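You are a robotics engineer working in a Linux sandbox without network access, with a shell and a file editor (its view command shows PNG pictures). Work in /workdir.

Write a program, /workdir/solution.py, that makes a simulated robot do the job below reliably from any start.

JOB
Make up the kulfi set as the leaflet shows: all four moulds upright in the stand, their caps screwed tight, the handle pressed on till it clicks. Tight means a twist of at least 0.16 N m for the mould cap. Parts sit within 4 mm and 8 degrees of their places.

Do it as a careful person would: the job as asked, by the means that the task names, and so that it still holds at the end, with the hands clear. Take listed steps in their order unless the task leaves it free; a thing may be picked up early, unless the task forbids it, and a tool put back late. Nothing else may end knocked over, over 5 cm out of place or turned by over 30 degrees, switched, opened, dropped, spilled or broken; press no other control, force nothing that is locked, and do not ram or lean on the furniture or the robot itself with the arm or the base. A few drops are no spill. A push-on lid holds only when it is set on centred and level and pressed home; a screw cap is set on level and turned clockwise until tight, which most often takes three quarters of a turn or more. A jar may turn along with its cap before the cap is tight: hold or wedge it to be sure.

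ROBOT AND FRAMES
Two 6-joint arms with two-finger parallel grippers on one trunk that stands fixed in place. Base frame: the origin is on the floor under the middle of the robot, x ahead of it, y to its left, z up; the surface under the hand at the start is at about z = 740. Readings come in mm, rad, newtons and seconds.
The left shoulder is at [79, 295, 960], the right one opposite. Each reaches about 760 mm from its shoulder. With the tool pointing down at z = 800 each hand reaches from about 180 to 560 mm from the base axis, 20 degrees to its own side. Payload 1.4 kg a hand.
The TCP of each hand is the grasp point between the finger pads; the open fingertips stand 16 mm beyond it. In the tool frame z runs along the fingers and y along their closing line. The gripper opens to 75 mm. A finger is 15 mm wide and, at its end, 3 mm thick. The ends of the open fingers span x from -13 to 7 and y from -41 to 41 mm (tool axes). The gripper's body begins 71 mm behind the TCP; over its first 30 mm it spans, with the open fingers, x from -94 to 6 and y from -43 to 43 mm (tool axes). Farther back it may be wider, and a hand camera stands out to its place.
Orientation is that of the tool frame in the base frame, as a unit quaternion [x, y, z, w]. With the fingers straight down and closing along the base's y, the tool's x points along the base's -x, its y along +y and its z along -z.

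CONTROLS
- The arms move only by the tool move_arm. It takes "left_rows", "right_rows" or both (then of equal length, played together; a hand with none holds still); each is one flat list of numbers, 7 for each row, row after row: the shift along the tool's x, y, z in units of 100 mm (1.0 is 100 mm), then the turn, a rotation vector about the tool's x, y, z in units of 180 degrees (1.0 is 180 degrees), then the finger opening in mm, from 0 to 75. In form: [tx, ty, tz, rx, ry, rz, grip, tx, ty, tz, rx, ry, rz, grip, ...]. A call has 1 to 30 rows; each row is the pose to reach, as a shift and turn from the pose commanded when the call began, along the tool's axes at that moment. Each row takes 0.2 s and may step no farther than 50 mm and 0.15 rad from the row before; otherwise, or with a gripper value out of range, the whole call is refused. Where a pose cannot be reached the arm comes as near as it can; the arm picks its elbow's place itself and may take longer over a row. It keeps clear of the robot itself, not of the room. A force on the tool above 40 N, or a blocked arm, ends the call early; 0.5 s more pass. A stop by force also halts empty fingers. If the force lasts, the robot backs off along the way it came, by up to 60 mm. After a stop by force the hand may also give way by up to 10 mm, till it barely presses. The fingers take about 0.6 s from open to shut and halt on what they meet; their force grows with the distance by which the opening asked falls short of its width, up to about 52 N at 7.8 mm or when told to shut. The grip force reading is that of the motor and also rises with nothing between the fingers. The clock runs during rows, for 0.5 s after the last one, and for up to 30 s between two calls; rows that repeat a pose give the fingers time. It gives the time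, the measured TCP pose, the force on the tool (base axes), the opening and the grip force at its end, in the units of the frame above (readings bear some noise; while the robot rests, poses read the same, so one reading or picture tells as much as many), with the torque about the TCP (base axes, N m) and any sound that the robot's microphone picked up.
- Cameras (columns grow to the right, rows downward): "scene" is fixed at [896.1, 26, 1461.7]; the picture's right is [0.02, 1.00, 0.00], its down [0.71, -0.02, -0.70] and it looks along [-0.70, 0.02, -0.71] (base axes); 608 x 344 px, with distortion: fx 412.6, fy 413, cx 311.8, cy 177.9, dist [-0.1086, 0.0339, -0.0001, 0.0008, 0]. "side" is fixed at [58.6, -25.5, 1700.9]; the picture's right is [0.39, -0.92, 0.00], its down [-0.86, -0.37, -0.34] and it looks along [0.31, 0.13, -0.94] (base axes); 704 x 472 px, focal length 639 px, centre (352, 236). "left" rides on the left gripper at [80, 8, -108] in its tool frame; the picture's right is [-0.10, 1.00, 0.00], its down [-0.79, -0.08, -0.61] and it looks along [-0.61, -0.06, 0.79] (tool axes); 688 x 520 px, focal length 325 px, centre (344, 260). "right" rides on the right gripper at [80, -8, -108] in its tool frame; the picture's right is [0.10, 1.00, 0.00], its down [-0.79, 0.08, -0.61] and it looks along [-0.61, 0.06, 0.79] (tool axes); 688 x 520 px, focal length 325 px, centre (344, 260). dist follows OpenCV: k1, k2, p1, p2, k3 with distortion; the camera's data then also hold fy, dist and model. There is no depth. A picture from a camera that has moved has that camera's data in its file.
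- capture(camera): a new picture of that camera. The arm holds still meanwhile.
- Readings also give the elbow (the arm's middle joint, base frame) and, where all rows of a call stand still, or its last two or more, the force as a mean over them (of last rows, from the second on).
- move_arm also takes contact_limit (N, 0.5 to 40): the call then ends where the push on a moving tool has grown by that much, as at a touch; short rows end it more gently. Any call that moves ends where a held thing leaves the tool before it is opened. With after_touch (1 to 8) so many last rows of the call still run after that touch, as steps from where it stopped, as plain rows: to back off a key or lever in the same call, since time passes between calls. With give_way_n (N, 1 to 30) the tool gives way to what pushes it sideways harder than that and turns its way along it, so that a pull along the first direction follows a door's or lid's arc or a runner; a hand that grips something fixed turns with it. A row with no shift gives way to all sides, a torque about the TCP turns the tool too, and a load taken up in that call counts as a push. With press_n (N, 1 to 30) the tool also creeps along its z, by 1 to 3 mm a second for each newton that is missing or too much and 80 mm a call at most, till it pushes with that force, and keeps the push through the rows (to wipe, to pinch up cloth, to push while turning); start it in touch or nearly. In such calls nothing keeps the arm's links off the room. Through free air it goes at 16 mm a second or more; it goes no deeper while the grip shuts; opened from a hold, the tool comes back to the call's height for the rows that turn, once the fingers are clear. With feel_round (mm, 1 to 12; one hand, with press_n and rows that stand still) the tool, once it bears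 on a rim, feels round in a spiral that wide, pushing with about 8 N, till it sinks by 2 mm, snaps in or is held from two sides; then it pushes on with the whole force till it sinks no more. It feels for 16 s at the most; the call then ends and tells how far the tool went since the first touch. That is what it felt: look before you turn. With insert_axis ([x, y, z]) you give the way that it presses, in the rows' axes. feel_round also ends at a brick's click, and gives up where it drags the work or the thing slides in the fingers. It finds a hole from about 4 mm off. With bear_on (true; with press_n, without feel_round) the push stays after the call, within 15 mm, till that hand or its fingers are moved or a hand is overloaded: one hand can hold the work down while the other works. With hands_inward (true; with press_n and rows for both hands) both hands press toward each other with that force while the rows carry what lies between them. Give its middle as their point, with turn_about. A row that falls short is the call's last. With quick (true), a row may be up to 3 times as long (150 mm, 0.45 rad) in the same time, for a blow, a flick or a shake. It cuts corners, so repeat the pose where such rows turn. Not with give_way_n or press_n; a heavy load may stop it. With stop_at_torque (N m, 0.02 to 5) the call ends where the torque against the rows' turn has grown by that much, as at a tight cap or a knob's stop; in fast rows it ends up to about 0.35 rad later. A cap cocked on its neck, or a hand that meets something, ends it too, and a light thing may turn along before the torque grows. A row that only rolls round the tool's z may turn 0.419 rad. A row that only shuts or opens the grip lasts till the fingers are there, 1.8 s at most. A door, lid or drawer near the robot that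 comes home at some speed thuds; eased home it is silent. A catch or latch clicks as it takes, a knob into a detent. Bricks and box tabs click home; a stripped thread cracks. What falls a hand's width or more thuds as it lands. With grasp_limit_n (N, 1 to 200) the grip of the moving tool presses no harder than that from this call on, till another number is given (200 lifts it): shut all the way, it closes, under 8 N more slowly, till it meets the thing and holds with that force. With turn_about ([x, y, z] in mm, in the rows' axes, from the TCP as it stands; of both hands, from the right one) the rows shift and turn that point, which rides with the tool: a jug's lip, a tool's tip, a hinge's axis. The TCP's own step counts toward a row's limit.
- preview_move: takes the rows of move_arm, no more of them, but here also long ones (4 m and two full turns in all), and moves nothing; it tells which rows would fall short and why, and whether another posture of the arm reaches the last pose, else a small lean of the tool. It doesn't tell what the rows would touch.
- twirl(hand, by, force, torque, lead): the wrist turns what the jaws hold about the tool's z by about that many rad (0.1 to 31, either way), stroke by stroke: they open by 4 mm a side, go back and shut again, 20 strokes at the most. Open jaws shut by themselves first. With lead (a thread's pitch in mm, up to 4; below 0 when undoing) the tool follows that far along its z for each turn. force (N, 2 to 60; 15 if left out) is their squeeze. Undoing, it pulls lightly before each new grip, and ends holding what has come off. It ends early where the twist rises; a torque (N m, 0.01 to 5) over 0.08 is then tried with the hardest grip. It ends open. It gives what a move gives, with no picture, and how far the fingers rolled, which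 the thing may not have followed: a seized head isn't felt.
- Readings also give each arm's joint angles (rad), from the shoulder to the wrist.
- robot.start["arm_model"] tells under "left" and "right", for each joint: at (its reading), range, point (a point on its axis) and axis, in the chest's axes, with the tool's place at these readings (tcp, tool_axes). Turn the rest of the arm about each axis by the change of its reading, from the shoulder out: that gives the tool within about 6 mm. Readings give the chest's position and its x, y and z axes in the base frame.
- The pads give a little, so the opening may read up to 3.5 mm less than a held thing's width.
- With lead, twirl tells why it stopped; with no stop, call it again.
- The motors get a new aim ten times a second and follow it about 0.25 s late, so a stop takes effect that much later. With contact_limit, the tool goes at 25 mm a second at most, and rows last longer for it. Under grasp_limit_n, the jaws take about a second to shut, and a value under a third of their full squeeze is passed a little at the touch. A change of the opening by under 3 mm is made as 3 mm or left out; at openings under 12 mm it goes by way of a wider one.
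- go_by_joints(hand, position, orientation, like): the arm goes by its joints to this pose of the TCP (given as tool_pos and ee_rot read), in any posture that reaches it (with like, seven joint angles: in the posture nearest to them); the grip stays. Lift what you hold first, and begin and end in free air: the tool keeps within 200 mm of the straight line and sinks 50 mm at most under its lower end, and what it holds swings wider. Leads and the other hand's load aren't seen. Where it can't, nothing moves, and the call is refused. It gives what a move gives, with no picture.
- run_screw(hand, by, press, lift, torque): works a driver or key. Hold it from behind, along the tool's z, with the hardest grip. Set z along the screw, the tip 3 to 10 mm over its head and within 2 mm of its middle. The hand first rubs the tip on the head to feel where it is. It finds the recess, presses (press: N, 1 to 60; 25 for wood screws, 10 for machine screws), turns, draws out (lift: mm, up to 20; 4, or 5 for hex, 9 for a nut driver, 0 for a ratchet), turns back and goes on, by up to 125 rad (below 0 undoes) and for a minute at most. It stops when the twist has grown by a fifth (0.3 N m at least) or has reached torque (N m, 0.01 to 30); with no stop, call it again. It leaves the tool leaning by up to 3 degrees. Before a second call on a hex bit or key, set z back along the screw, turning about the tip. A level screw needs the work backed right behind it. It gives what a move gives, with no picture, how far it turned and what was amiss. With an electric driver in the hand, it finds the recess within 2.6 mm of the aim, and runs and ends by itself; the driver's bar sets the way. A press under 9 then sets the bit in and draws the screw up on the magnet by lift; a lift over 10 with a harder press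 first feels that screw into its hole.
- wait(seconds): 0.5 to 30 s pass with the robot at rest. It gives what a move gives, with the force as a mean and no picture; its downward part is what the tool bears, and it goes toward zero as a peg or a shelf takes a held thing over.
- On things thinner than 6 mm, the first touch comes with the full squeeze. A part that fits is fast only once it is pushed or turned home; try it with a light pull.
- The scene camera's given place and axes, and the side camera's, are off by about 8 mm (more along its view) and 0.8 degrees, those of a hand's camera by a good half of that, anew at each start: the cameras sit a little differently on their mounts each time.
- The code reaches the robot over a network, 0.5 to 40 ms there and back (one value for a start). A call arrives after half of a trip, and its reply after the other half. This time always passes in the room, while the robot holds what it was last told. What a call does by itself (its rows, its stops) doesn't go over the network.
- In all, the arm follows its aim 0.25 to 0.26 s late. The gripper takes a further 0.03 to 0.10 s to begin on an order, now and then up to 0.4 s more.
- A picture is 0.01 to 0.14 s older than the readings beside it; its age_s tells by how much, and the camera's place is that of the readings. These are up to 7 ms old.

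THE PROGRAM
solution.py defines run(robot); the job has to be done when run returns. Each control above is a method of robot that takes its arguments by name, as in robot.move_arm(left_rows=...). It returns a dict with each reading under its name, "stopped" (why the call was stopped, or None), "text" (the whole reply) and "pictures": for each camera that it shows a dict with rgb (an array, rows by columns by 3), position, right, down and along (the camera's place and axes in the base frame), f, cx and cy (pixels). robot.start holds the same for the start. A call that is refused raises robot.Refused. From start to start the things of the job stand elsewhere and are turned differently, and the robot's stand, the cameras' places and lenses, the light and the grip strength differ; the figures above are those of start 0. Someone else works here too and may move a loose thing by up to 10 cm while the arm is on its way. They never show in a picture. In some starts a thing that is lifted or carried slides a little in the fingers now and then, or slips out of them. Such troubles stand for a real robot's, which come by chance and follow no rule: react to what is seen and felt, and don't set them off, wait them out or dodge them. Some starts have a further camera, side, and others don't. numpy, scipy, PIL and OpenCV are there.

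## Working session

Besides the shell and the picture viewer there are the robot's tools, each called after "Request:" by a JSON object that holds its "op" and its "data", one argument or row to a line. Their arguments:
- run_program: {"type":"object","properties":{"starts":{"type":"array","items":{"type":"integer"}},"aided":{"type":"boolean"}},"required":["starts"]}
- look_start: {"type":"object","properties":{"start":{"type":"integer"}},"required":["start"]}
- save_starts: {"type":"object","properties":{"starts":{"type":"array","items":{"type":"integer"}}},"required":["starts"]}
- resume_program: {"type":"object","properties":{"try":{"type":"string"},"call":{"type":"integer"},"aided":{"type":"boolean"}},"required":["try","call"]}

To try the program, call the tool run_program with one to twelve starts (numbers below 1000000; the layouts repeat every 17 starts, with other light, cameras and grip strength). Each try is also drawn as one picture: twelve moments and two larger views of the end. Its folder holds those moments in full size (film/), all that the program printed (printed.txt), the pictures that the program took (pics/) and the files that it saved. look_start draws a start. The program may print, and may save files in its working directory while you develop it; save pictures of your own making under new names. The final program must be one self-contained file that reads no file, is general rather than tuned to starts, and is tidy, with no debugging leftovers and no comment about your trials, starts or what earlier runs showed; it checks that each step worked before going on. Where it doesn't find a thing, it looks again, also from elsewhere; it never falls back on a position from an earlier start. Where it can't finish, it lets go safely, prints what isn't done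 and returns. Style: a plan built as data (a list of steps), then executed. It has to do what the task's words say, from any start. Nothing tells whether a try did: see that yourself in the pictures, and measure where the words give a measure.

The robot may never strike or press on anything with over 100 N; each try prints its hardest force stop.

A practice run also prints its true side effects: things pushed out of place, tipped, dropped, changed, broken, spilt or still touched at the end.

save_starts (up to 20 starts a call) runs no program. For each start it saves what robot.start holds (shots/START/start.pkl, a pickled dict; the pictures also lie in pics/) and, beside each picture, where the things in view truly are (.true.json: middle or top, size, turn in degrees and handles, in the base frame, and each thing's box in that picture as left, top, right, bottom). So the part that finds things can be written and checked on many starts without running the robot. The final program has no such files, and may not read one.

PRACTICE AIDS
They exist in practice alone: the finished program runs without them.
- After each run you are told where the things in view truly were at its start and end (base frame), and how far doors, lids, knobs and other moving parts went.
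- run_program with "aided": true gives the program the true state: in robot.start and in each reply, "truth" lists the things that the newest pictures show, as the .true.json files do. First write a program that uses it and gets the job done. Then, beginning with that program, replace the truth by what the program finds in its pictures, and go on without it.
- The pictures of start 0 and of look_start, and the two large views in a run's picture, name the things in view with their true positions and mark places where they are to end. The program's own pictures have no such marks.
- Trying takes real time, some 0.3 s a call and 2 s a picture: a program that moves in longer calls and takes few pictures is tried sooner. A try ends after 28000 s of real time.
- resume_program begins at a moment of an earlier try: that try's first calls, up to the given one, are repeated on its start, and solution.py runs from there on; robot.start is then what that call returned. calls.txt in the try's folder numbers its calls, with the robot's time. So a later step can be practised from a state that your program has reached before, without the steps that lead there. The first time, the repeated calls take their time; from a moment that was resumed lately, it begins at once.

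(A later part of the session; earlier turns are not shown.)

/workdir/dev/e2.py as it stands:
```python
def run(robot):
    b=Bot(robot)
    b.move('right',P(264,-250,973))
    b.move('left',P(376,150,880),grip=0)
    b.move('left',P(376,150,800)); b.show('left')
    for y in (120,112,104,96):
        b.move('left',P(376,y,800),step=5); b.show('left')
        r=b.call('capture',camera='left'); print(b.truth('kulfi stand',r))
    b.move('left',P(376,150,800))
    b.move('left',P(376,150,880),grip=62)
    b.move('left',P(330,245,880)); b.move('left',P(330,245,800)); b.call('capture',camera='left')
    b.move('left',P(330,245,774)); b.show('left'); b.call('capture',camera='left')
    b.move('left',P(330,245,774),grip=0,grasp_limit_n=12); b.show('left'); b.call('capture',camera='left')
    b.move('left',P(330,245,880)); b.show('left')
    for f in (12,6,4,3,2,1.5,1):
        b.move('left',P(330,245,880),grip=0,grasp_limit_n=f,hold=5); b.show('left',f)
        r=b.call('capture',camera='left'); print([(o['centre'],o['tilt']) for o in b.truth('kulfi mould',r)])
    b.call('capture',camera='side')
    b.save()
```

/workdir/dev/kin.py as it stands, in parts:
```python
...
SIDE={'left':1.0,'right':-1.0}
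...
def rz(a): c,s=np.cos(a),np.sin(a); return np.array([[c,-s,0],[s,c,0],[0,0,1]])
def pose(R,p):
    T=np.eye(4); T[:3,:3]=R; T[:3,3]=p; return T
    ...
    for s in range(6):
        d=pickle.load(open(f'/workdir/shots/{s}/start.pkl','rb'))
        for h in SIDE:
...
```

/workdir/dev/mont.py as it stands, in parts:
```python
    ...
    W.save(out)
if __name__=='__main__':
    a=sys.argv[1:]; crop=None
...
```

View /tmp/m1.png

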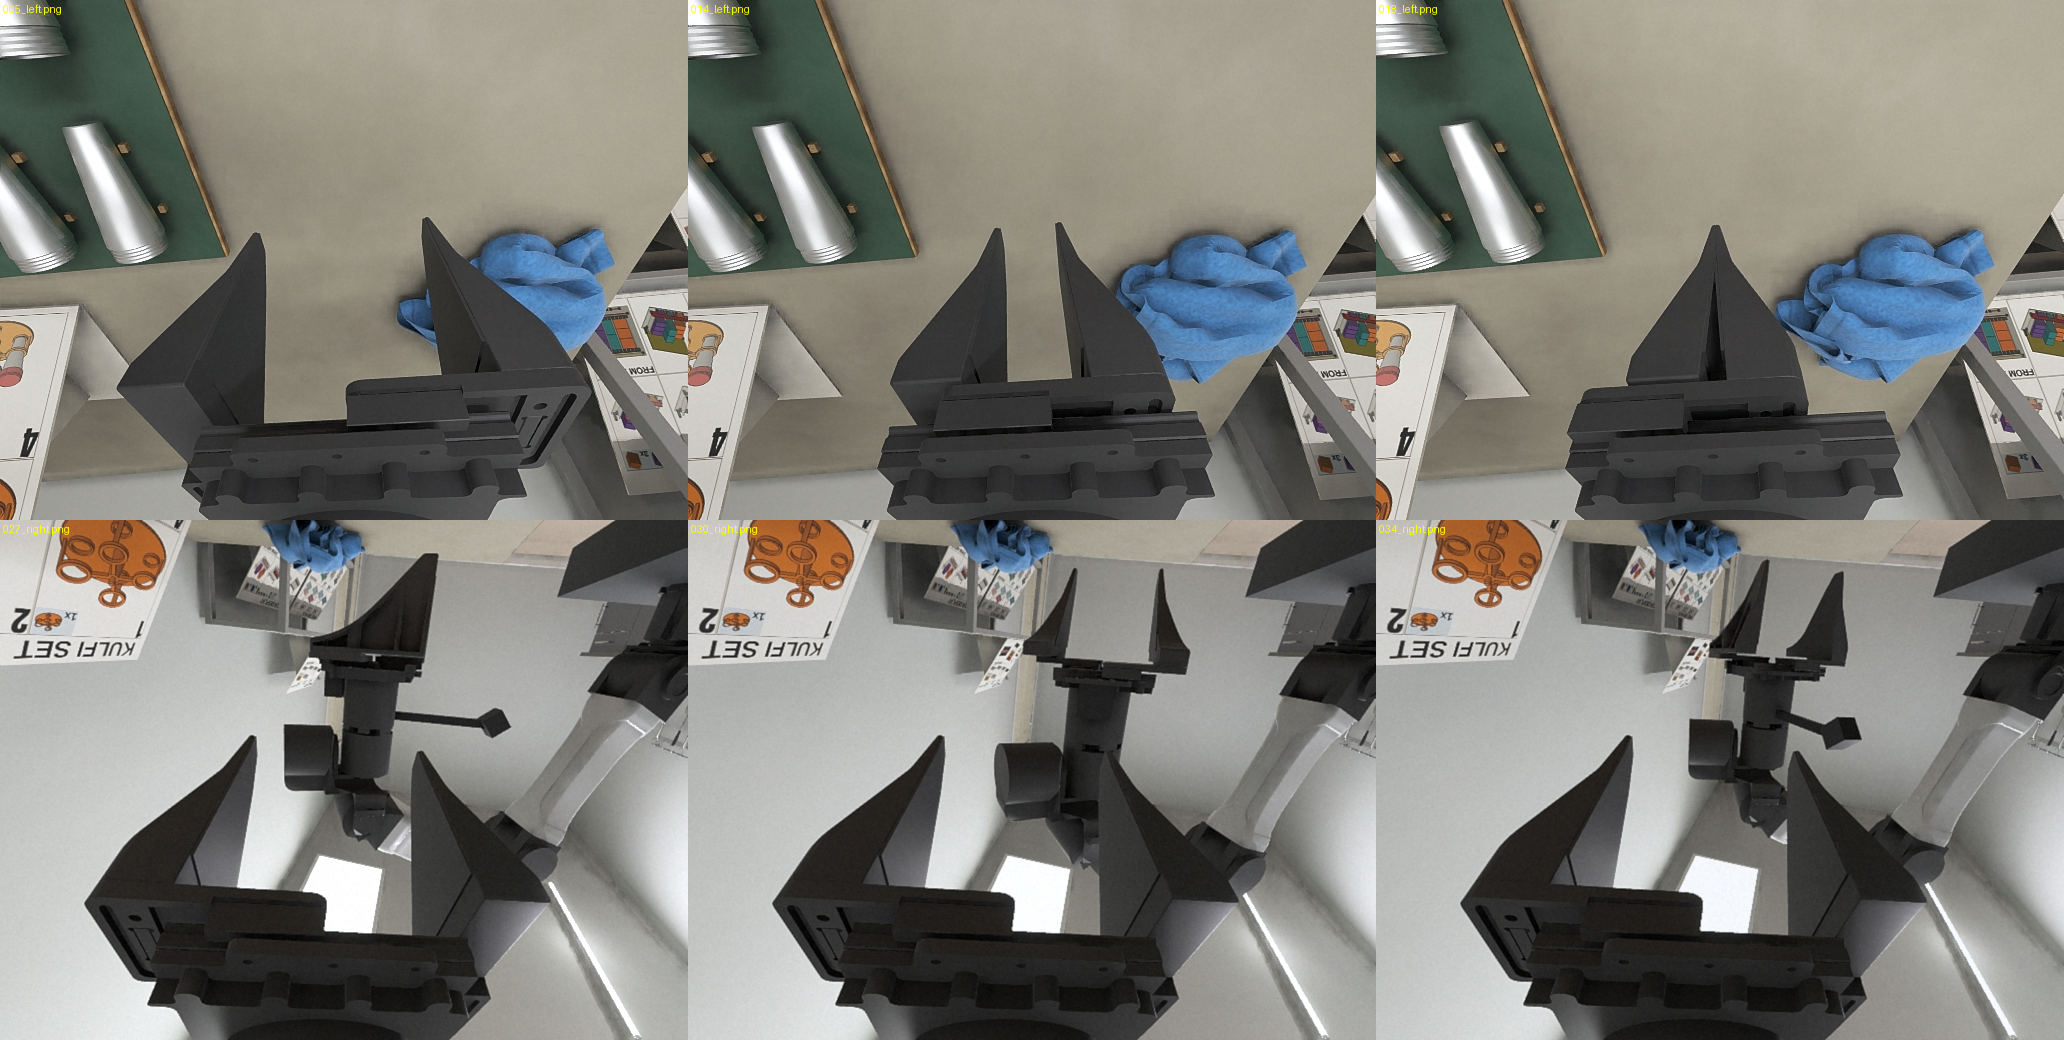

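```bash
cd /workdir/dev && cat > fing.py <<'EOF'
import pickle,cv2,numpy as np
from kin import *
from scipy.ndimage import map_coordinates, gaussian_filter
log=pickle.load(open('/workdir/runs/005_start2/log.pkl','rb'))
for hand in ('left','right'):
    ims=[];last=None
    for name,k,r,c in log:
        if 'left_tool_pos' in r: last=r
        if name=='capture' and k['camera']==hand and len(ims)<4:
            p=r['pictures'][hand]; R=Rot.from_quat(last[hand+'_ee_rot']).as_matrix()
            Rc=R.T@np.c_[p['right'],p['down'],p['along']]; ims.append((last[hand+'_grip_width'],p['rgb'].astype(float).max(2),Rc,R.T@(p['position']-last[hand+'_tool_pos'])))
    print(hand,ims[0][2].round(4).tolist(),ims[0][3])
    us=np.arange(-1,1,.0005)
    for al in np.r_[31:36:.5,36:60:2]:
        a=np.radians(al); B=[]
        for g,im,Rc,pc in ims:
            d=np.c_[-np.sin(a)+0*us,us,np.cos(a)+0*us]@Rc
            v=map_coordinates(im,[d[:,1]/d[:,2]*324.9+259.5,d[:,0]/d[:,2]*324.9+343.5],order=1,cval=200)
            dk=(v<105).astype(int); e=np.flatnonzero(np.diff(np.r_[0,dk,0])); seg=[(e[i],e[i+1]) for i in range(0,len(e),2)]
            def near(y): 
                u=(y-pc[1])/(150-(al-33)*2.5); return min(seg,key=lambda s:max(us[s[0]]-u,u-us[s[1]-1])) if seg else (0,1)
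            A=near(-g/2-2);C=near(g/2+2); B.append([us[A[0]],us[A[1]-1],us[C[0]],us[C[1]-1]])
        B=np.array(B); gs=np.array([i[0] for i in ims])/2; o=[]
        for j in range(4):
            n=4 if j in(0,3) else 2
            k,u0=np.polyfit(gs[:n],B[:n,j],1); rho=1/abs(k+1e-9); res=np.abs(np.polyval([k,u0],gs[:n])-B[:n,j]).max()
            o.append(f'[{-rho*np.sin(a):6.1f} {u0*rho:6.1f} {rho*np.cos(a):6.1f} {res*rho:3.1f}]')
        if hand=='right' or al<37: print(al,*o)
EOF
python3 fing.py | cut -c1-200
```

```text
left [[-0.0975, -0.7869, -0.6093], [0.9952, -0.0773, -0.0594], [-0.0003, -0.6122, 0.7906]] [  79.13672125    7.82380998 -108.31831492]
31.0 [-2528.5 -2127.2 4208.1 5.4] [-12927.8 -10454.5 21515.4 0.0] [-12927.8 -11006.7 21515.4 0.0] [-2015.6 -1663.4 3354.5 20.9]
31.5 [ -77.1  -11.5  125.8 0.5] [ -74.1   -8.5  120.9 0.0] [ -77.6   -9.3  126.6 0.0] [ -74.9   -7.5  122.3 0.5]
32.0 [ -76.6  -12.0  122.6 0.4] [ -77.8   -8.5  124.5 0.0] [ -82.1   -8.7  131.4 0.0] [ -75.4   -6.9  120.7 0.4]
32.5 [ -76.3  -12.3  119.7 0.5] [ -79.3   -8.6  124.5 0.0] [ -83.2   -8.8  130.7 0.0] [ -75.1   -6.5  117.9 0.4]
33.0 [ -76.3  -12.7  117.5 0.5] [ -81.9   -9.0  126.1 0.0] [ -84.9   -8.8  130.7 0.0] [ -75.2   -6.1  115.8 0.4]
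33.5 [ -76.2  -13.0  115.2 0.4] [ -82.5   -8.5  124.6 0.0] [ -86.6   -8.7  130.8 0.0] [ -75.2   -5.7  113.6 0.4]
34.0 [ -76.3  -13.4  113.1 0.4] [ -84.6   -8.8  125.4 0.0] [ -87.7   -8.8  130.1 0.0] [ -75.3   -5.3  111.6 0.4]
34.5 [ -76.4  -13.9  111.2 0.4] [ -86.2   -8.8  125.4 0.0] [ -90.0   -8.7  130.9 0.0] [ -75.3   -4.9  109.5 0.5]
35.0 [ -76.7  -14.4  109.5 0.3] [ -87.3   -8.6  124.6 0.0] [ -90.5   -8.8  129.3 0.0] [ -75.3   -4.6  107.6 0.4]
35.5 [ -76.6  -14.7  107.4 0.4] [ -88.9   -8.9  124.6 0.0] [ -91.7   -8.9  128.5 0.0] [ -75.2   -4.2  105.4 0.4]
36.0 [ -76.5  -15.0  105.4 0.4] [ -90.5   -9.2  124.6 0.0] [ -94.0   -8.6  129.3 0.0] [ -75.1   -3.9  103.3 0.5]
right [[0.0982, -0.7865, -0.6097], [0.9951, 0.0782, 0.0593], [0.001, -0.6126, 0.7903]] [  79.73694982   -6.78908453 -105.83036976]
31.0 [ -54.5  -32.6   90.7 26.3] [-315.3 -372.6  524.8 0.0] [-760.4  838.7 1265.6 0.0] [ -11.8  -10.8   19.6 8.7]
31.5 [ -75.8    2.7  123.7 0.4] [ -78.1    5.7  127.4 0.0] [ -79.5    5.4  129.7 0.0] [ -78.6    7.8  128.3 0.6]
32.0 [ -75.6    2.4  121.0 0.4] [ -79.6    5.6  127.5 0.0] [ -83.1    5.9  133.0 0.0] [ -78.6    8.3  125.8 0.6]
32.5 [ -75.9    1.8  119.1 0.4] [ -81.7    5.4  128.3 0.0] [ -85.4    6.2  134.0 0.0] [ -78.6    8.7  123.3 0.5]
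33.0 [ -76.1    1.4  117.2 0.5] [ -82.9    5.5  127.6 0.0] [ -86.0    5.8  132.4 0.0] [ -78.6    9.1  121.0 0.6]
33.5 [ -75.7    1.1  114.4 0.5] [ -84.0    5.6  126.9 0.0] [ -88.2    6.0  133.3 0.0] [ -78.8    9.6  119.0 0.6]
34.0 [ -76.2    0.6  113.0 0.5] [ -86.6    5.3  128.4 0.0] [ -90.6    6.3  134.3 0.0] [ -78.7   10.0  116.6 0.5]
34.5 [ -76.0    0.3  110.6 0.4] [ -88.3    5.3  128.5 0.0] [ -91.7    6.0  133.5 0.0] [ -78.7   10.4  114.5 0.6]
35.0 [ -76.0   -0.1  108.6 0.5] [ -87.8    5.7  125.4 0.0] [ -93.5    6.2  133.5 0.0] [ -78.8   10.8  112.5 0.6]
35.5 [ -75.9   -0.4  106.4 0.5] [ -87.8    6.0  123.1 0.0] [ -94.6    6.3  132.7 0.0] [ -78.7   11.1  110.4 0.5]
36.0 [ -76.0   -0.7  104.5 0.5] [ -91.1    5.3  125.3 0.0] [ -94.6    5.7  130.2 0.0] [ -78.8   11.6  108.4 0.5]
38.0 [ -75.4   -2.5   96.5 0.4] [ -93.7    5.5  119.9 0.0] [ -99.7    6.3  127.6 0.0] [ -78.5   13.2  100.4 0.5]
40.0 [ -75.7   -5.4   90.2 0.5] [ -97.2    5.6  115.8 0.0] [-102.1    5.7  121.7 0.0] [ -78.6   16.2   93.6 0.6]
42.0 [ -75.5   -8.0   83.9 0.6] [-100.6    5.5  111.7 0.0] [-106.3    6.0  118.1 0.0] [ -78.2   18.7   86.8 0.5]
44.0 [ -75.6  -10.4   78.3 0.6] [-104.4    5.2  108.1 0.0] [-109.7    6.1  113.6 0.0] [ -78.1   21.2   80.9 0.5]
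46.0 [ -84.4  -20.0   81.5 11.0] [-109.4    4.6  105.7 0.0] [-114.3    6.6  110.4 0.0] [ -78.2   23.6   75.5 0.5]
48.0 [-103.5  -38.9   93.2 33.8] [-111.0    4.8  100.0 0.0] [-117.3    6.7  105.6 0.0] [ -57.1   16.5   51.4 4.4]
50.0 [ -88.1  -31.6   73.9 23.6] [-116.5    4.0   97.8 0.0] [-120.2    6.5  100.8 0.0] [ -76.9   27.2   64.6 0.5]
52.0 [ -95.4  -34.4   74.5 21.9] [-120.6    3.6   94.2 0.0] [-125.2    7.2   97.8 0.0] [ -63.1   23.2   49.3 1.1]
54.0 [ -77.3  -18.1   56.1 0.5] [-121.6    4.0   88.3 0.0] [-129.3    7.5   94.0 0.0] [ -87.3   46.0   63.5 23.8]
56.0 [ -52.1   -4.7   35.1 8.9] [-125.4    3.7   84.6 0.0] [-133.4    7.7   90.0 0.0] [ -74.8   30.7   50.4 4.9]
58.0 [-121.5  -48.8   75.9 8.8] [ -80.6   40.6   50.4 0.0] [-134.7    7.3   84.2 0.0] [-126.1   67.3   78.8 9.4]
```

```bash
cd /workdir/dev && cat > vis.py <<'EOF'
import cv2
from scipy.spatial import ConvexHull
def unit(v): v=np.asarray(v,float); return v/(np.linalg.norm(v,axis=-1,keepdims=True)+1e-12)
def rotvec(R): return Rot.from_matrix(R).as_rotvec()
def rotm(v): return cv2.Rodrigues(np.asarray(v,float))[0]
def inv(T): return pose(T[:3,:3].T,-T[:3,:3].T@T[:3,3])
def apply(T,p): return np.asarray(p,float)@T[:3,:3].T+T[:3,3]
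def twist(v): return pose(rotm(v[3:6]),v[:3])
NONE,GREEN,ORANGE,RED,STEEL,DARK=range(6)
def box(lo,hi,turn=0.):
    quad=[(lo[0],lo[1]),(hi[0],lo[1]),(hi[0],hi[1]),(lo[0],hi[1])]
    return np.array([(x,y,z) for z in (lo[2],hi[2]) for x,y in quad],float)@rz(turn).T
BLOCK_EDGES=[(i,(i+1)%4) for i in range(4)]+[(i+4,(i+1)%4+4) for i in range(4)]+[(i,i+4) for i in range(4)]
class Model:
    def __init__(self,colour,lathes=(),blocks=(),counts=None):
        self.colour=colour
        self.cones=np.array([(*c,*a,*b) for c,pr in lathes for a,b in zip(pr,pr[1:])],float).reshape(-1,6)
        self.planes=[ConvexHull(b).equations for b in blocks]
        P,T,G=[],[],[]; self.counts=[]; it=iter(counts or [])
        def count(n): n=next(it) if counts else int(n); self.counts.append(n); return n
        for c,pr in lathes:
            for r,z in (pr[:-1] if pr[0]==pr[-1] else pr):
                if r>0:
                    a=np.linspace(0,2*np.pi,count(np.clip(r*2.2,16,110)),endpoint=False); u=np.c_[np.cos(a),np.sin(a),0*a]
                    P.append(u*r+(*c,z)); T.append(np.c_[-u[:,1],u[:,0],0*a]*2*np.pi*r/len(a))
        for b in blocks:
            for i,j in BLOCK_EDGES:
                n=count(np.clip(np.linalg.norm(b[j]-b[i])/2.5,2,70)); s=(np.arange(n)[:,None]+.5)/n
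                P.append(b[i]+s*(b[j]-b[i])); T.append(np.tile((b[j]-b[i])/n,(n,1)))
        self.points,self.steps=np.vstack(P),np.vstack(T)
        S=[]
        for c in self.cones:
            n=count(abs(c[5]-c[3])/2.5)
            S+=[(c[0],c[1],c[2]+(i+.5)/n*(c[4]-c[2]),c[3]+(i+.5)/n*(c[5]-c[3]),(c[4]-c[2])/(c[5]-c[3]),abs(c[5]-c[3])/n,s) for i in range(n) for s in (1,-1)]
        self.flanks=np.array(S).reshape(-1,7)
        lo,hi=self.points.min(0),self.points.max(0); self.centre=(lo+hi)/2; self.radius=np.linalg.norm(hi-lo)/2+1
    def outline(self,eye):
        cx,cy,r,z,k,dz,s=self.flanks.T
        ex,ey=eye[0]-cx,eye[1]-cy
        a=np.arctan2(ey,ex)+s*np.arccos(np.clip((r+k*(eye[2]-z))/(np.hypot(ex,ey)+1e-9),-1,1))
        c,s=np.cos(a),np.sin(a)
        return np.vstack([self.points,np.c_[cx+r*c,cy+r*s,z]]),np.vstack([self.steps,np.c_[k*c,k*s,np.ones(len(k))]*dz[:,None]])
    def depth(self,eye,rays):
        out=np.full(len(rays),np.inf); to=self.centre-eye
        near=np.flatnonzero(to@to-(rays@to)**2<self.radius**2); d=rays[near]; best=out[near]
        with np.errstate(all='ignore'):
            if len(self.cones):
                cx,cy,r0,z0,r1,z1=self.cones.T; z1=np.where(abs(z1-z0)<.02,z0+.02,z1); k=(r1-r0)/(z1-z0)
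                ex,ey,er=eye[0]-cx,eye[1]-cy,r0+k*(eye[2]-z0); dx,dy,dz=d[:,:1],d[:,1:2],d[:,2:]
                A=dx*dx+dy*dy-(k*dz)**2; B=ex*dx+ey*dy-er*k*dz; root=np.sqrt(B*B-A*(ex*ex+ey*ey-er*er))
                for t in ((-B-root)/A,(-B+root)/A):
                    s=(eye[2]+t*dz-z0)/(z1-z0)
                    best=np.minimum(best,np.where((s>=0)&(s<=1)&(t>0),t,np.inf).min(1))
            for E in self.planes:
                slope=d@E[:,:3].T; t=-(E[:,:3]@eye+E[:,3])/slope
                enter=np.where(slope<0,t,-np.inf).max(1); leave=np.where(slope>0,t,np.inf).min(1)
                best=np.minimum(best,np.where((enter<leave)&(enter>0),enter,np.inf))
        out[near]=best
        return out
def ramp(x,a,b): return np.clip((x-a)/(b-a),0,1)
class Picture:
    def __init__(self,p,on_hand):
        rgb=p['rgb']; self.K=np.array([[p['f'],0,p['cx']-.5],[0,p.get('fy',p['f']),p['cy']-.5],[0,0,1]])
        if 'dist' in p: rgb=cv2.undistort(rgb,self.K,np.array(p['dist'],float))
        self.given=pose(Rot.from_matrix(np.c_[p['right'],p['down'],p['along']]).as_matrix(),p['position'])
        self.rgb=rgb; im=cv2.GaussianBlur(rgb.astype(np.float32)/255,(0,0),.7); self.h,self.w=im.shape[:2]
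        if on_hand: grey=np.median(im[450:505,260:430].reshape(-1,3),0)
        else:
            v=im.max(2); grey=im[(v-im.min(2)<.3*v)&(v>.12)&(v<.9)].mean(0)
        im*=grey.mean()/grey; self.im=np.sqrt(im)
        hue,sat,val=cv2.split(cv2.cvtColor(cv2.GaussianBlur(im,(0,0),.6),cv2.COLOR_RGB2HSV)); hue=np.where(hue>270,hue-360,hue)
        green=ramp(hue,75,100)*ramp(hue,195,175)*ramp(sat,.08,.17)*ramp(val,.6,.45)
        orange=ramp(hue,10,17)*ramp(hue,55,45)*ramp(sat,.38,.56)*ramp(val,.08,.15)
        red=ramp(hue,17,10)*ramp(hue,-35,-22)*ramp(sat,.25,.4)*ramp(val,.06,.12)
        plain=np.clip(1-green-orange-red,0,1)
        self.member=np.dstack([0*hue,green,orange,red,plain*ramp(val,.1,.35),plain*ramp(val,.36,.26)]).astype(np.float32)
    def project(self,p): return p[...,:2]/np.maximum(p[...,2:],1.)*self.K[[0,1],[0,1]]+self.K[:2,2]
    def rays(self,uv): uv=np.atleast_2d(uv); return unit(np.c_[(uv-self.K[:2,2])/self.K[[0,1],[0,1]],np.ones(len(uv))])
    def inside(self,uv,m=3): return (uv[...,0]>m)&(uv[...,0]<self.w-1-m)&(uv[...,1]>m)&(uv[...,1]<self.h-1-m)
    def cast(self,scene,uv):
        rays=self.rays(uv)
        D=np.array([m.depth(inv(T)[:3,3],rays@T[:3,:3]) for m,T in scene]+[np.full(len(rays),1e4)])
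        who=D.argmin(0)
        return D.min(0),who,np.array([m.colour for m,_ in scene]+[NONE])[who]
    def edges(self,scene,i):
        m,T=scene[i]; P,S=m.outline(inv(T)[:3,3]); C=apply(T,P); uv=self.project(C)
        step=self.project(apply(T,P+S))-uv; size=np.linalg.norm(step,axis=1)
        k=np.flatnonzero((C[:,2]>15)&self.inside(uv)&(size>.3))
        n=unit(np.c_[-step[k,1],step[k,0]]); far=np.linalg.norm(C[k],axis=1)
        (da,wa,ca),(db,wb,cb)=(self.cast(scene,uv[k]+s*n) for s in (-.4,.4))
        front=np.where(da<db,wa,wb)
        ok=(front==i)&(np.minimum(da,db)>far-7)&(np.minimum(da,db)<far+7)&(np.maximum(da,db)>far-1.5)&((ca!=cb)|(abs(da-db)>8))
        k=k[ok]
        return dict(k=k,P=P[k],uv=uv[k],n=n[ok],a=ca[ok],b=cb[ok],w=np.minimum(size[k]/4,1))
    def match(self,e,span):
        s=np.arange(-span-3,span+4,dtype=np.float32); rows=np.arange(len(e['uv']))
        at=(e['uv'][:,None]+e['n'][:,None]*s[:,None]).astype(np.float32)
        read=lambda im: cv2.remap(im,at[...,0],at[...,1],cv2.INTER_LINEAR,borderMode=cv2.BORDER_REPLICATE)
        I=read(self.im); M=np.dstack([read(self.member[...,:3]),read(self.member[...,3:])])
        g=np.linalg.norm(I[:,2:]-I[:,:-2],axis=2)[:,1:-1]
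        Ma,Mb=M[rows,:,e['a']],M[rows,:,e['b']]
        before=lambda m:(m[:,:-6]+m[:,1:-5])/2; after=lambda m:(m[:,6:]+m[:,5:-1])/2
        known=((e['a']>0)*1.+(e['b']>0))[:,None]
        gate=np.where((e['a']==e['b'])[:,None],.5*before(Ma)*after(Ma),(before(Ma)-after(Ma)+after(Mb)-before(Mb))/known)
        lo,mid,hi=g[:,:-2],g[:,1:-1],g[:,2:]
        score=(mid>=lo)*(mid>hi)*np.clip(gate,0,1)*mid/(mid+.04)
        j=(score*np.exp(-(s[3:-3]/span)**2*.7)).argmax(1); lo,mid,hi=lo[rows,j],mid[rows,j],hi[rows,j]
        return s[3:-3][j]+np.clip((lo-hi)/np.minimum(2*(lo-2*mid+hi),-1e-6),-.5,.5),score[rows,j]
def fit(pictures,layout,sigma,spans=(14,8,4,3),x=None,mean=None):
    """layout(x): for each picture a list of (model, pose in the camera, fitted?)."""
    sigma=np.asarray(sigma,float); mean=np.zeros(len(sigma)) if mean is None else mean; x=(mean if x is None else x).astype(float)
    for span in spans:
        found=[]
        for v,(pic,things) in enumerate(zip(pictures,layout(x))):
            scene=[t[:2] for t in things]
            for i,t in enumerate(things):
                if t[2]:
                    e=pic.edges(scene,i)
                    if len(e['uv']):
                        off,score=pic.match(e,span)
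                        found.append(dict(e,v=v,i=i,aim=(e['uv']*e['n']).sum(1)+off,score=np.where(score>.12,score,0)*t[2]))
        if not found: return x,np.diag(sigma**2),{}
        def misses(x):
            L=layout(x)
            return np.concatenate([(pictures[e['v']].project(apply(L[e['v']][e['i']][1],e['P']))*e['n']).sum(1)-e['aim'] for e in found])
        weight=np.concatenate([e['score']*e['w'] for e in found]); r=misses(x)
        J=np.array([(misses(x+d)-r)*1e3 for d in np.diag(sigma*1e-3)]).T; z=(x-mean)/sigma; dz=0*z
        for scale in np.geomspace(max(span*.6,1),max(span*.15,.7),6):
            w=weight/(1+((r+J@dz)/scale)**2)**2/(scale*2)**2
            H=J.T@(J*w[:,None])+np.eye(len(x)); dz=-np.linalg.solve(H,J.T@(w*r)+z)
        x=x+dz*sigma
    r=misses(x); seen={}; at=0
    for e in found:
        good=(abs(r[at:at+len(e['w'])])<1.5)&(e['score']>0); at+=len(good); w=e['w']*(e['a']!=e['b']); e['good']=good
        seen[e['v'],e['i']]=((w*good).sum(),w.sum())
    fit.found=found; fit.r=r
    return x,np.linalg.inv(H)*np.outer(sigma,sigma),seen
EOF
cat > geo.py <<'EOF'
GEO=dict(R=80,tb=4,rc=55,ri=16,ro=20.5,z0=38,z1=42,ci=11.5,co=14,cz=9,pr=7.5,pg=4.5,pz=54,sw=2.5,l0=71,l1=75,lw=4,
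 mr0=11,mr1=20.5,mz1=78,mz2=83,mr2=19.5,mL=97,mx=0,mz=768,mt=83,
 cr=24.3,ch=17,cc=1.5,
 hs=9.5,hz1=12,hz2=18,hr=6.3,hz3=70,hk=13,hz4=78,hz5=91,ht=9,hL=97,
 f0=16,fx=3.5,ft0=2.5,fb0=-11,ft1=7.5,fb1=-37,ft2=23,fb2=-68,fz1=-10,fz2=-46)
def models(g,like=None):
    class G: pass
    G=G(); G.__dict__.update(g); g=G
    c=lambda k: like[k].counts if like else None
    at=[(g.rc*np.cos(a),g.rc*np.sin(a)) for a in np.radians([45,135,225,315])]
    M={}
    M['stand']=Model(ORANGE,[((0,0),[(g.R,0),(g.R,g.tb),(0,g.tb)]),((0,0),[(g.pr,g.tb),(g.pr,g.z1),(g.pg,g.z1),(g.pg,g.pz),(0,g.pz)])]
        +[(p,[(g.ri,g.z0),(g.ro,g.z0),(g.ro,g.z1),(g.ri,g.z1),(g.ri,g.z0)]) for p in at]+[(p,[(g.co,g.tb),(g.co,g.cz),(g.ci,g.cz),(g.ci,g.tb)]) for p in at],
        [b for a in np.radians([45,135,225,315]) for b in (box((5,-g.sw,g.z0),(g.rc-g.ro+1,g.sw,g.z1),a),box((g.l0,-g.lw,g.tb),(g.l1,g.lw,g.z0),a))],c('stand'))
    M['mould']=Model(STEEL,[((0,0),[(0,0),(g.mr0,0),(g.mr1,g.mz1),(g.mr1,g.mz2),(g.mr2,g.mz2+.5),(g.mr2,g.mL),(0,g.mL)])],(),c('mould'))
    M['cap']=Model(RED,[((0,0),[(0,0),(g.cr,0),(g.cr,g.ch-g.cc),(g.cr-g.cc,g.ch),(0,g.ch)])],(),c('cap'))
    M['handle']=Model(ORANGE,[((0,0),[(0,0),(g.hs,0),(g.hs,g.hz1),(g.hr,g.hz2),(g.hr,g.hz3),(g.hk,g.hz4),(g.hk,g.hz5),(g.ht,g.hL),(0,g.hL)])],(),c('handle'))
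    M['board']=Model(GREEN,(),[box((-150,-320,-.5),(150,320,0))],c('board'))
    sec=[(g.f0,g.fb0,g.ft0),(g.fz1,g.fb1,g.ft1),(g.fz2,g.fb2,g.ft2),(-62,-90,26)]
    for s,k in ((1,'fa'),(-1,'fb')):
        q=[[(g.fx,0,z),(g.fx,s*t,z),(b,s*t,z),(b,0,z)] for z,b,t in sec]
        M[k]=Model(DARK,(),[np.array(a+b,float) for a,b in zip(q[:2],q[1:3])],c(k))
        M[k+'2']=Model(DARK,(),[np.array(q[2]+q[3],float)],c(k+'2'))
    M['body']=Model(DARK,(),[box((-92,-70,-130),(6,70,-56))],c('body'))
    return M
MOUNT={'left':pose(Rot.from_matrix([[-0.0975,-0.7869,-0.6093],[0.9952,-0.0773,-0.0594],[-0.0003,-0.6122,0.7906]]).as_matrix(),[79.5,7.8,-108.2]),
       'right':pose(Rot.from_matrix([[0.0975,-0.7869,-0.6093],[0.9952,0.0773,0.0594],[0.0003,-0.6122,0.7906]]).as_matrix(),[79.5,-7.8,-108.2])}
def along(axis,p):
    z=unit(axis); x=unit(np.cross([0.3,0.9,0.1] if abs(z[1])<.7 else [0.9,0.1,0.3],z)); return pose(np.c_[x,np.cross(z,x),z],p)
def true_pose(o):
    y,t=np.radians(o['yaw']),np.radians(o['tilt'])
    return y,t
def overlay(pic,found,v,scale=1):
    im=cv2.resize(pic.rgb,None,fx=scale,fy=scale,interpolation=cv2.INTER_CUBIC)
    for e in found:
        if e['v']==v:
            for p,g in zip(e['uv'],e['good']):
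                q=((p+.5)*scale-.5).round().astype(int); im[q[1]:q[1]+1+(scale>1),q[0]:q[0]+1+(scale>1)]=(0,255,255) if g else (255,0,255)
    return im
def grid(ims,cols,out='/tmp/m1.png'):
    h=max(i.shape[0] for i in ims); w=max(i.shape[1] for i in ims); W=np.zeros((h*((len(ims)+cols-1)//cols),w*cols,3),np.uint8)
    for k,i in enumerate(ims): W[k//cols*h:k//cols*h+i.shape[0],k%cols*w:k%cols*w+i.shape[1]]=i
    cv2.imwrite(out,W[...,::-1])
EOF
cat > lib.py <<'EOF'
import pickle,sys,time,json,glob
exec(open('/workdir/dev/kin.py').read().split("if __name__")[0]); exec(open('/workdir/dev/vis.py').read()); exec(open('/workdir/dev/geo.py').read())
np.set_printoptions(suppress=True,precision=2,linewidth=200)
def shots(run):
    log=pickle.load(open(f'/workdir/runs/{run}/log.pkl','rb')); out=[]; last=None
    for name,k,r,c in log:
        if 'left_tool_pos' in r: last=r
        if name=='capture' and k['camera'] in SIDE:
            h=k['camera']; p=Picture(r['pictures'][h],True); p.hand=h; p.g=last[h+'_grip_width']; p.q=np.array(last[h+'_joint angles'])[[0,1,3,4,5,6]]; p.truth=r.get('truth'); p.F=last[h+'_ft_force']; out.append(p)
    return out
def hand_parts(M,C,g,act=1):
    return [(M['fa'],C@pose(np.eye(3),(0,g/2,0)),act),(M['fb'],C@pose(np.eye(3),(0,-g/2,0)),act),(M['fa2'],C@pose(np.eye(3),(0,g/2,0)),0),(M['fb2'],C@pose(np.eye(3),(0,-g/2,0)),0),(M['body'],C,0)]
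EOF
cat > t1.py <<'EOF'
from lib import *
M=models(GEO); pics=shots('003_start0'); ims=[]
for p in pics:
    t0=time.time()
    x,_,seen=fit([p],lambda x:[hand_parts(M,inv(MOUNT[p.hand]@twist(x)),p.g)],[4,4,4,.008,.008,.008],(20,12,6,3,3)); f1=fit.found
    C=inv(MOUNT[p.hand]@twist(x)); t=np.radians(83)
    W=[(M['stand'],pose(np.eye(3),(415,55,752))),(M['board'],pose(np.eye(3),(365,55,752)))]+[(M['mould'],along((np.sin(t),0,np.cos(t)),(a,b,768))@pose(np.eye(3),(0,0,-48.5))) for a in (298,433) for b in (245,320)]
    W+=[(M['cap'],pose(np.eye(3),(*c,752))) for c in [(282,121),(363,-234),(456,-157),(289,-102)]]
    y,_,seen=fit([p],lambda y:[[(m,inv(p.given@twist(y))@T,1) for m,T in W]+hand_parts(M,C,p.g,0)],[8,8,8,.06,.06,.06],(36,24,16,8,4,3))
    print(p.hand,x[:3],np.degrees(x[3:]),'|',y[:3],np.degrees(y[3:]),{k[1]:f'{a:.0f}/{b:.0f}' for k,(a,b) in seen.items()},round(time.time()-t0,1))
    ims.append(overlay(p,fit.found+f1,0))
grid([ims[i] for i in (1,3,6,-2)],2)
EOF
python3 t1.py
```

```text
left [2.06 2.65 5.9 ] [-0.09 -0.08 -0.37] | [ 1.87 -3.06  4.35] [0.11 2.55 4.55] {0: '84/154', 1: '128/131', 4: '53/93', 5: '14/48', 8: '70/70'} 0.4
left [1.95 3.2  4.1 ] [-0.16 -0.11 -0.54] | [ 4.14 -0.81  5.46] [0.1  2.83 4.44] {0: '84/157', 1: '49/51', 4: '26/85', 8: '28/28'} 0.3
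left [1.89 2.84 4.5 ] [-0.22 -0.13 -0.53] | [2.25 2.3  0.75] [2.8  1.53 4.  ] {0: '117/195', 1: '57/57', 4: '20/39', 7: '16/20', 9: '4/13'} 0.4
left [2.15 3.92 2.25] [-0.04 -0.07 -0.37] | [8.85 3.   0.97] [4.93 0.31 2.48] {0: '141/214', 1: '30/55', 4: '22/51', 6: '32/39', 7: '2/8', 9: '30/33'} 0.4
left [2.01 3.2  4.3 ] [-0.09 -0.13 -0.5 ] | [ 0.72 -1.27  2.45] [0.48 2.2  4.21] {0: '139/219', 1: '111/143', 2: '7/24', 3: '8/22', 4: '56/75', 5: '48/91', 8: '15/15'} 0.4
left [2.04 2.85 5.14] [-0.16 -0.09 -0.45] | [-1.61  7.78 -0.18] [2.9 2.1 3.6] {0: '66/103', 1: '44/95', 2: '79/105', 3: '69/102', 4: '46/66', 5: '29/75', 6: '44/57'} 0.4
left [2.15 3.74 2.87] [-0.1  -0.04 -0.31] | [2.6  7.24 1.07] [2.51 2.18 3.61] {0: '22/43', 1: '13/39', 2: '92/109', 3: '41/87', 4: '26/40', 5: '3/11', 6: '38/53'} 0.4
left [2.05 2.98 4.83] [-0.12 -0.09 -0.41] | [-1.    6.21  1.06] [2.2  2.52 3.9 ] {0: '109/167', 1: '99/153', 2: '81/98', 3: '69/99', 4: '39/66', 5: '5/36', 6: '42/58'} 0.4
left [2.15 2.08 0.21] [-0.08 -0.15 -0.26] | [4.41 2.55 3.61] [1.27 2.29 3.64] {0: '128/215', 1: '13/31', 2: '0/1', 4: '36/109', 5: '4/70'} 0.4
left [2.15 2.06 0.04] [-0.05 -0.18 -0.3 ] | [5.48 3.15 5.18] [1.17 1.91 4.37] {0: '75/114', 1: '11/12', 2: '24/48', 4: '45/89', 5: '6/70', 6: '9/20'} 0.4
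right [-2.54  1.49  2.05] [-0.16 -0.09  0.02] | [-6.57 10.96  1.73] [ 4.31 -2.56  2.34] {0: '0/22', 1: '122/136', 7: '29/68', 8: '3/9', 9: '56/70'} 0.3
right [-2.38 -0.64  8.37] [-0.26 -0.05  0.14] | [-5.8  11.93  4.82] [ 4.19 -3.75  1.28] {0: '32/61', 1: '95/99', 7: '26/41', 8: '10/10', 9: '19/56'} 0.4
```

View /tmp/m1.png

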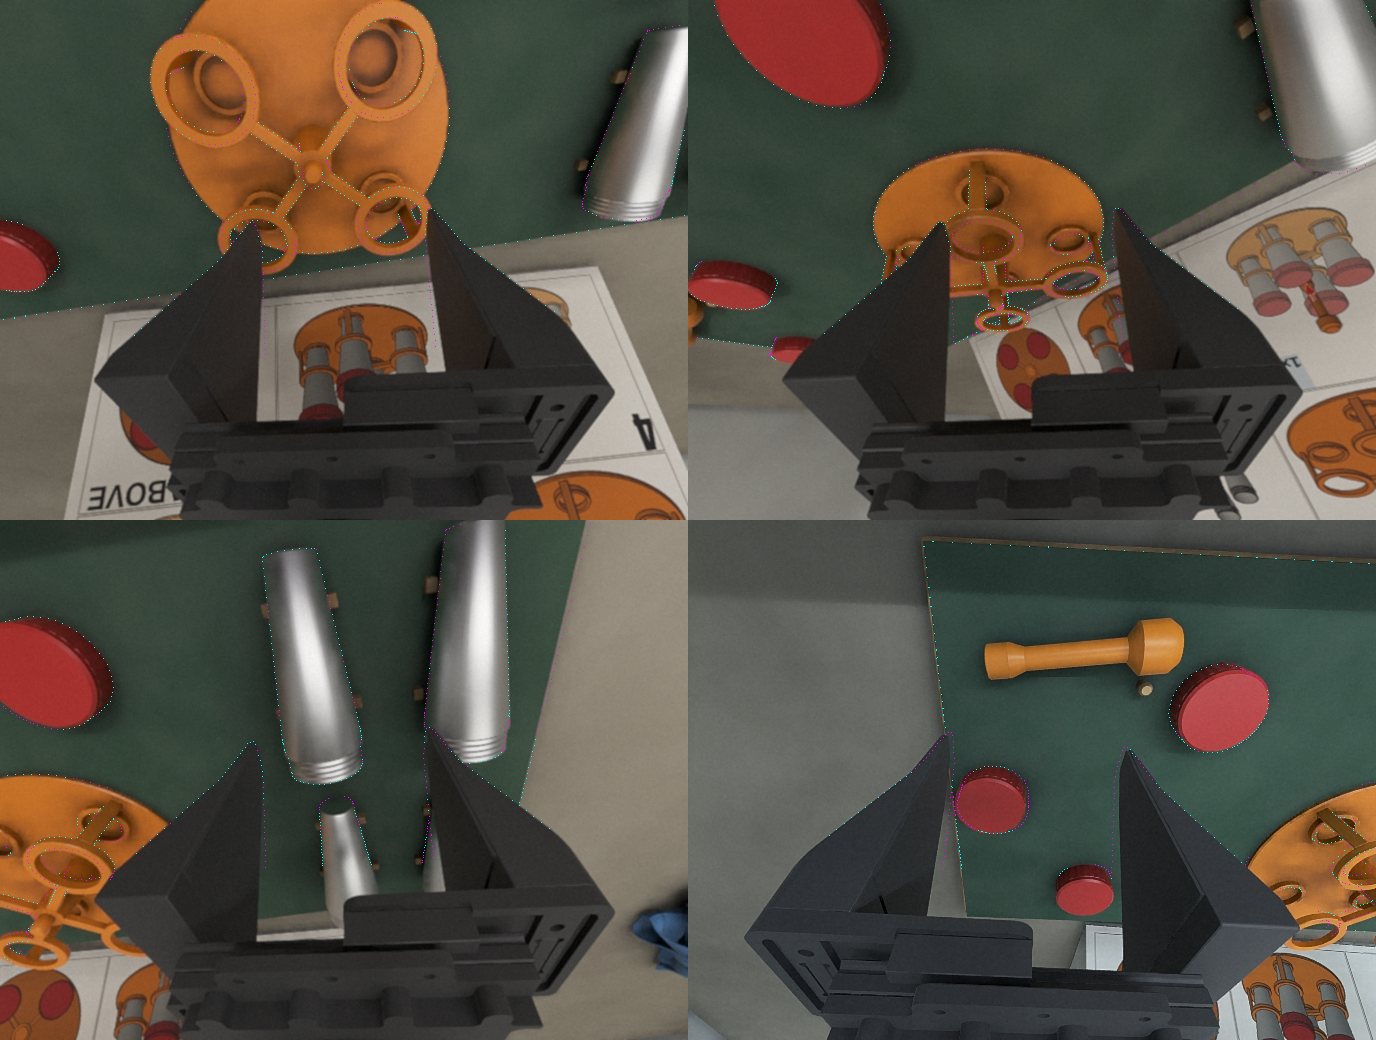

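```bash
cd /workdir/dev && python3 - <<'EOF'
s=open('geo.py').read()
s=s.replace("""    sec=[(g.f0,g.fb0,g.ft0),(g.fz1,g.fb1,g.ft1),(g.fz2,g.fb2,g.ft2),(-62,-90,26)]""","""    sec=[(g.f0,g.fb0,g.ft0,g.fi0),(g.fz1,g.fb1,g.ft1,g.fi1),(g.fz2,g.fb2,g.ft2,g.fi2),(-62,-90,26,g.fi2)]""")
s=s.replace("q=[[(g.fx,0,z),(g.fx,s*t,z),(b,s*t,z),(b,0,z)] for z,b,t in sec]","q=[[(g.fx,s*i,z),(g.fx,s*t,z),(b,s*t,z),(b,s*i,z)] for z,b,t,i in sec]")
s=s.replace("fz1=-10,fz2=-46)","fz1=-10,fz2=-46,fi0=0,fi1=0,fi2=0)\nimport json,os\nif os.path.exists('/workdir/dev/geo.json'): GEO.update(json.load(open('/workdir/dev/geo.json')))")
open('geo.py','w').write(s)
EOF
cat > ba.py <<'EOF'
from lib import *
def start_pics(s):
    d=pickle.load(open(f'/workdir/shots/{s}/start.pkl','rb')); out=[]
    th={}
    for f in glob.glob(f'/workdir/shots/{s}/pics/*.true.json'):
        for o in json.load(open(f))['things']: th[(o['name'],tuple(o['centre']))]=o
    for h in SIDE:
        p=Picture(d['pictures'][h],True); p.hand=h; p.g=d[h+'_grip_width']; p.things=list(th.values()); p.group=(s,h); p.q=np.array(d[h+'_joint angles'])[[0,1,3,4,5,6]]; out.append(p)
    return out
def world(things,g):
    W=[]
    for o in things:
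        n=o['name']; c=np.array(o['centre']); y,t=np.radians(o['yaw']),np.radians(o['tilt'])
        if n=='kulfi stand': W.append(('stand',pose(rz(y+np.pi/2),(*c[:2],752))))
        if n=='green kit board': W.append(('board',pose(np.eye(3),(*c[:2],752))))
        if n=='kulfi mould': t=np.radians(g['mt']); W.append(('mould',along((np.sin(t),0,np.cos(t)),(c[0]+g['mx'],c[1],g['mz']))@pose(np.eye(3),(0,0,-48.5))))
        if n=='mould cap' and o['tilt']==0: W.append(('cap',pose(np.eye(3),(*c[:2],752))))
        if n=='stand handle' and o['tilt']==87: W.append(('handle',along((np.sin(t)*np.cos(y+g['hy']),np.sin(t)*np.sin(y+g['hy']),np.cos(t)),c)@pose(np.eye(3),(0,0,-48.5))))
    return W
def bundle(pics,scene,keys,X,sig,group,rounds=(4,3,3)):
    g=GEO
    for span in rounds:
        M=models(g); alt=[(dict(g,**{k:g[k]+.01}),) for k in keys]; alt=[(a,models(a,M)) for a, in alt]
        G=sorted(set(group)); n=len(keys)+6*len(G); rows=[]
        for p,gr in zip(pics,group):
            x=X[gr]; th=scene(p,x,g,M); sc=[t[:2] for t in th]; E=[]
            for i,t in enumerate(th):
                if t[2]:
                    e=p.edges(sc,i)
                    if len(e['uv']): off,s=p.match(e,span); E.append((i,e,(e['uv']*e['n']).sum(1)+off,np.where(s>.12,s,0)*e['w']))
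            def res(x,g,M):
                th=scene(p,x,g,M); return np.concatenate([(p.project(apply(th[i][1],th[i][0].outline(inv(th[i][1])[:3,3])[0][e['k']]))*e['n']).sum(1)-a for i,e,a,_ in E])
            r=res(x,g,M); J=np.array([(res(x,a,m)-r)*100 for a,m in alt]+[(res(x+d,g,M)-r)*1e3 for d in np.diag(sig*1e-3)]).T
            rows.append((r,J,np.concatenate([e[3] for e in E]),np.r_[:len(keys),len(keys)+6*G.index(gr)+np.arange(6)]))
        d=np.zeros(n); z=np.r_[np.zeros(len(keys)),np.concatenate([X[k]/sig for k in G])]
        for scale in (2,1.5,1,.8,.8):
            H=np.diag(np.r_[np.ones(len(keys))*.5,np.ones(n-len(keys))*bundle.prior]); b=H@z
            for r,J,w,ix in rows:
                w=w/(1+((r+J@d[ix])/scale)**2)**2/4; H[np.ix_(ix,ix)]+=J.T@(J*w[:,None]); b[ix]+=J.T@(w*r)
            d=-np.linalg.solve(H,b)
        for k,v in zip(keys,d): g[k]=round(g[k]+v,2)
        for j,k in enumerate(G): X[k]=X[k]+d[len(keys)+6*j:][:6]*sig
        print('med',np.median(np.concatenate([abs(r[w>0]) for r,J,w,ix in rows])).round(3))
    print({k:(float(g[k]),round(float(s),2)) for k,s in zip(keys,np.sqrt(np.diag(np.linalg.inv(H))))})
bundle.prior=1
if __name__=='__main__':
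    GEO.setdefault('hy',0)
    pics=[p for s in range(17) for p in start_pics(s)]
    for run,s in (('003_start0',0),('005_start2',2)):
        for p in shots(run): p.things=pics[2*s].things; p.group=(s,p.hand); p.run=run; pics.append(p)
    M=models(GEO); sig=np.array([4,4,4,.008,.008,.008]); X={}
    for p in pics[:34]: X[p.group]=fit([p],lambda x:[hand_parts(M,inv(MOUNT[p.hand]@twist(x)),p.g)],sig,(20,12,6,3,3))[0]
    bundle.prior=4
    bundle(pics,lambda p,x,g,M:hand_parts(M,inv(MOUNT[p.hand]@twist(x)),p.g),'fx ft0 fb0 ft1 fb1 ft2 fb2 fz1 fi0 fi1 fi2 f0'.split(),X,sig,[p.group for p in pics],(6,4,3,3))
    A=np.array([np.r_[MOUNT[k[1]][:3,:3]@v[:3],np.degrees(v[3:])] for k,v in X.items()]); print(A.mean(0),A.std(0))
    json.dump(GEO,open('geo.json','w')); pickle.dump(X,open('mounts.pkl','wb'))
    M=models(GEO); ims=[]
    for p in (pics[4],pics[-9]):
        fit([p],lambda x:[hand_parts(M,inv(MOUNT[p.hand]@twist(X[p.group])),p.g)],[1],(3,)); ims.append(overlay(p,fit.found,0,2)[380:860,200:1250])
    grid(ims,1)
    # handle yaw convention
    p=pics[1]; print([o for o in p.things if 'handle' in o['name']], [o for o in pics[14].things if 'handle' in o['name']])
EOF
python3 ba.py
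```

```text
med 0.603
med 0.253
med 0.221
med 0.217
{'fx': (4.93, 0.38), 'ft0': (2.23, 0.15), 'fb0': (-7.45, 0.53), 'ft1': (7.05, 0.19), 'fb1': (-31.3, 0.74), 'ft2': (21.19, 0.29), 'fb2': (-66.48, 1.36), 'fz1': (-12.48, 0.55), 'fi0': (-0.3, 0.13), 'fi1': (0.68, 0.15), 'fi2': (4.47, 0.46), 'f0': (14.0, 0.5)}
[-0.07 -0.65  0.04  0.   -0.02  0.01] [2.92 2.35 2.87 0.07 0.08 0.13]
[{'name': 'stand handle', 'centre': [266.0, -197.0, 763.0], 'size': [26.0, 26.0, 97.0], 'yaw': -87.0, 'tilt': 87, 'foot_top_z': [748.0, 779.0]}] [{'name': 'stand handle', 'centre': [317.0, 14.0, 763.0], 'size': [26.0, 26.0, 97.0], 'yaw': -99.0, 'tilt': 87, 'foot_top_z': [748.0, 779.0], 'box': [199, 117, 307, 152]}]
```

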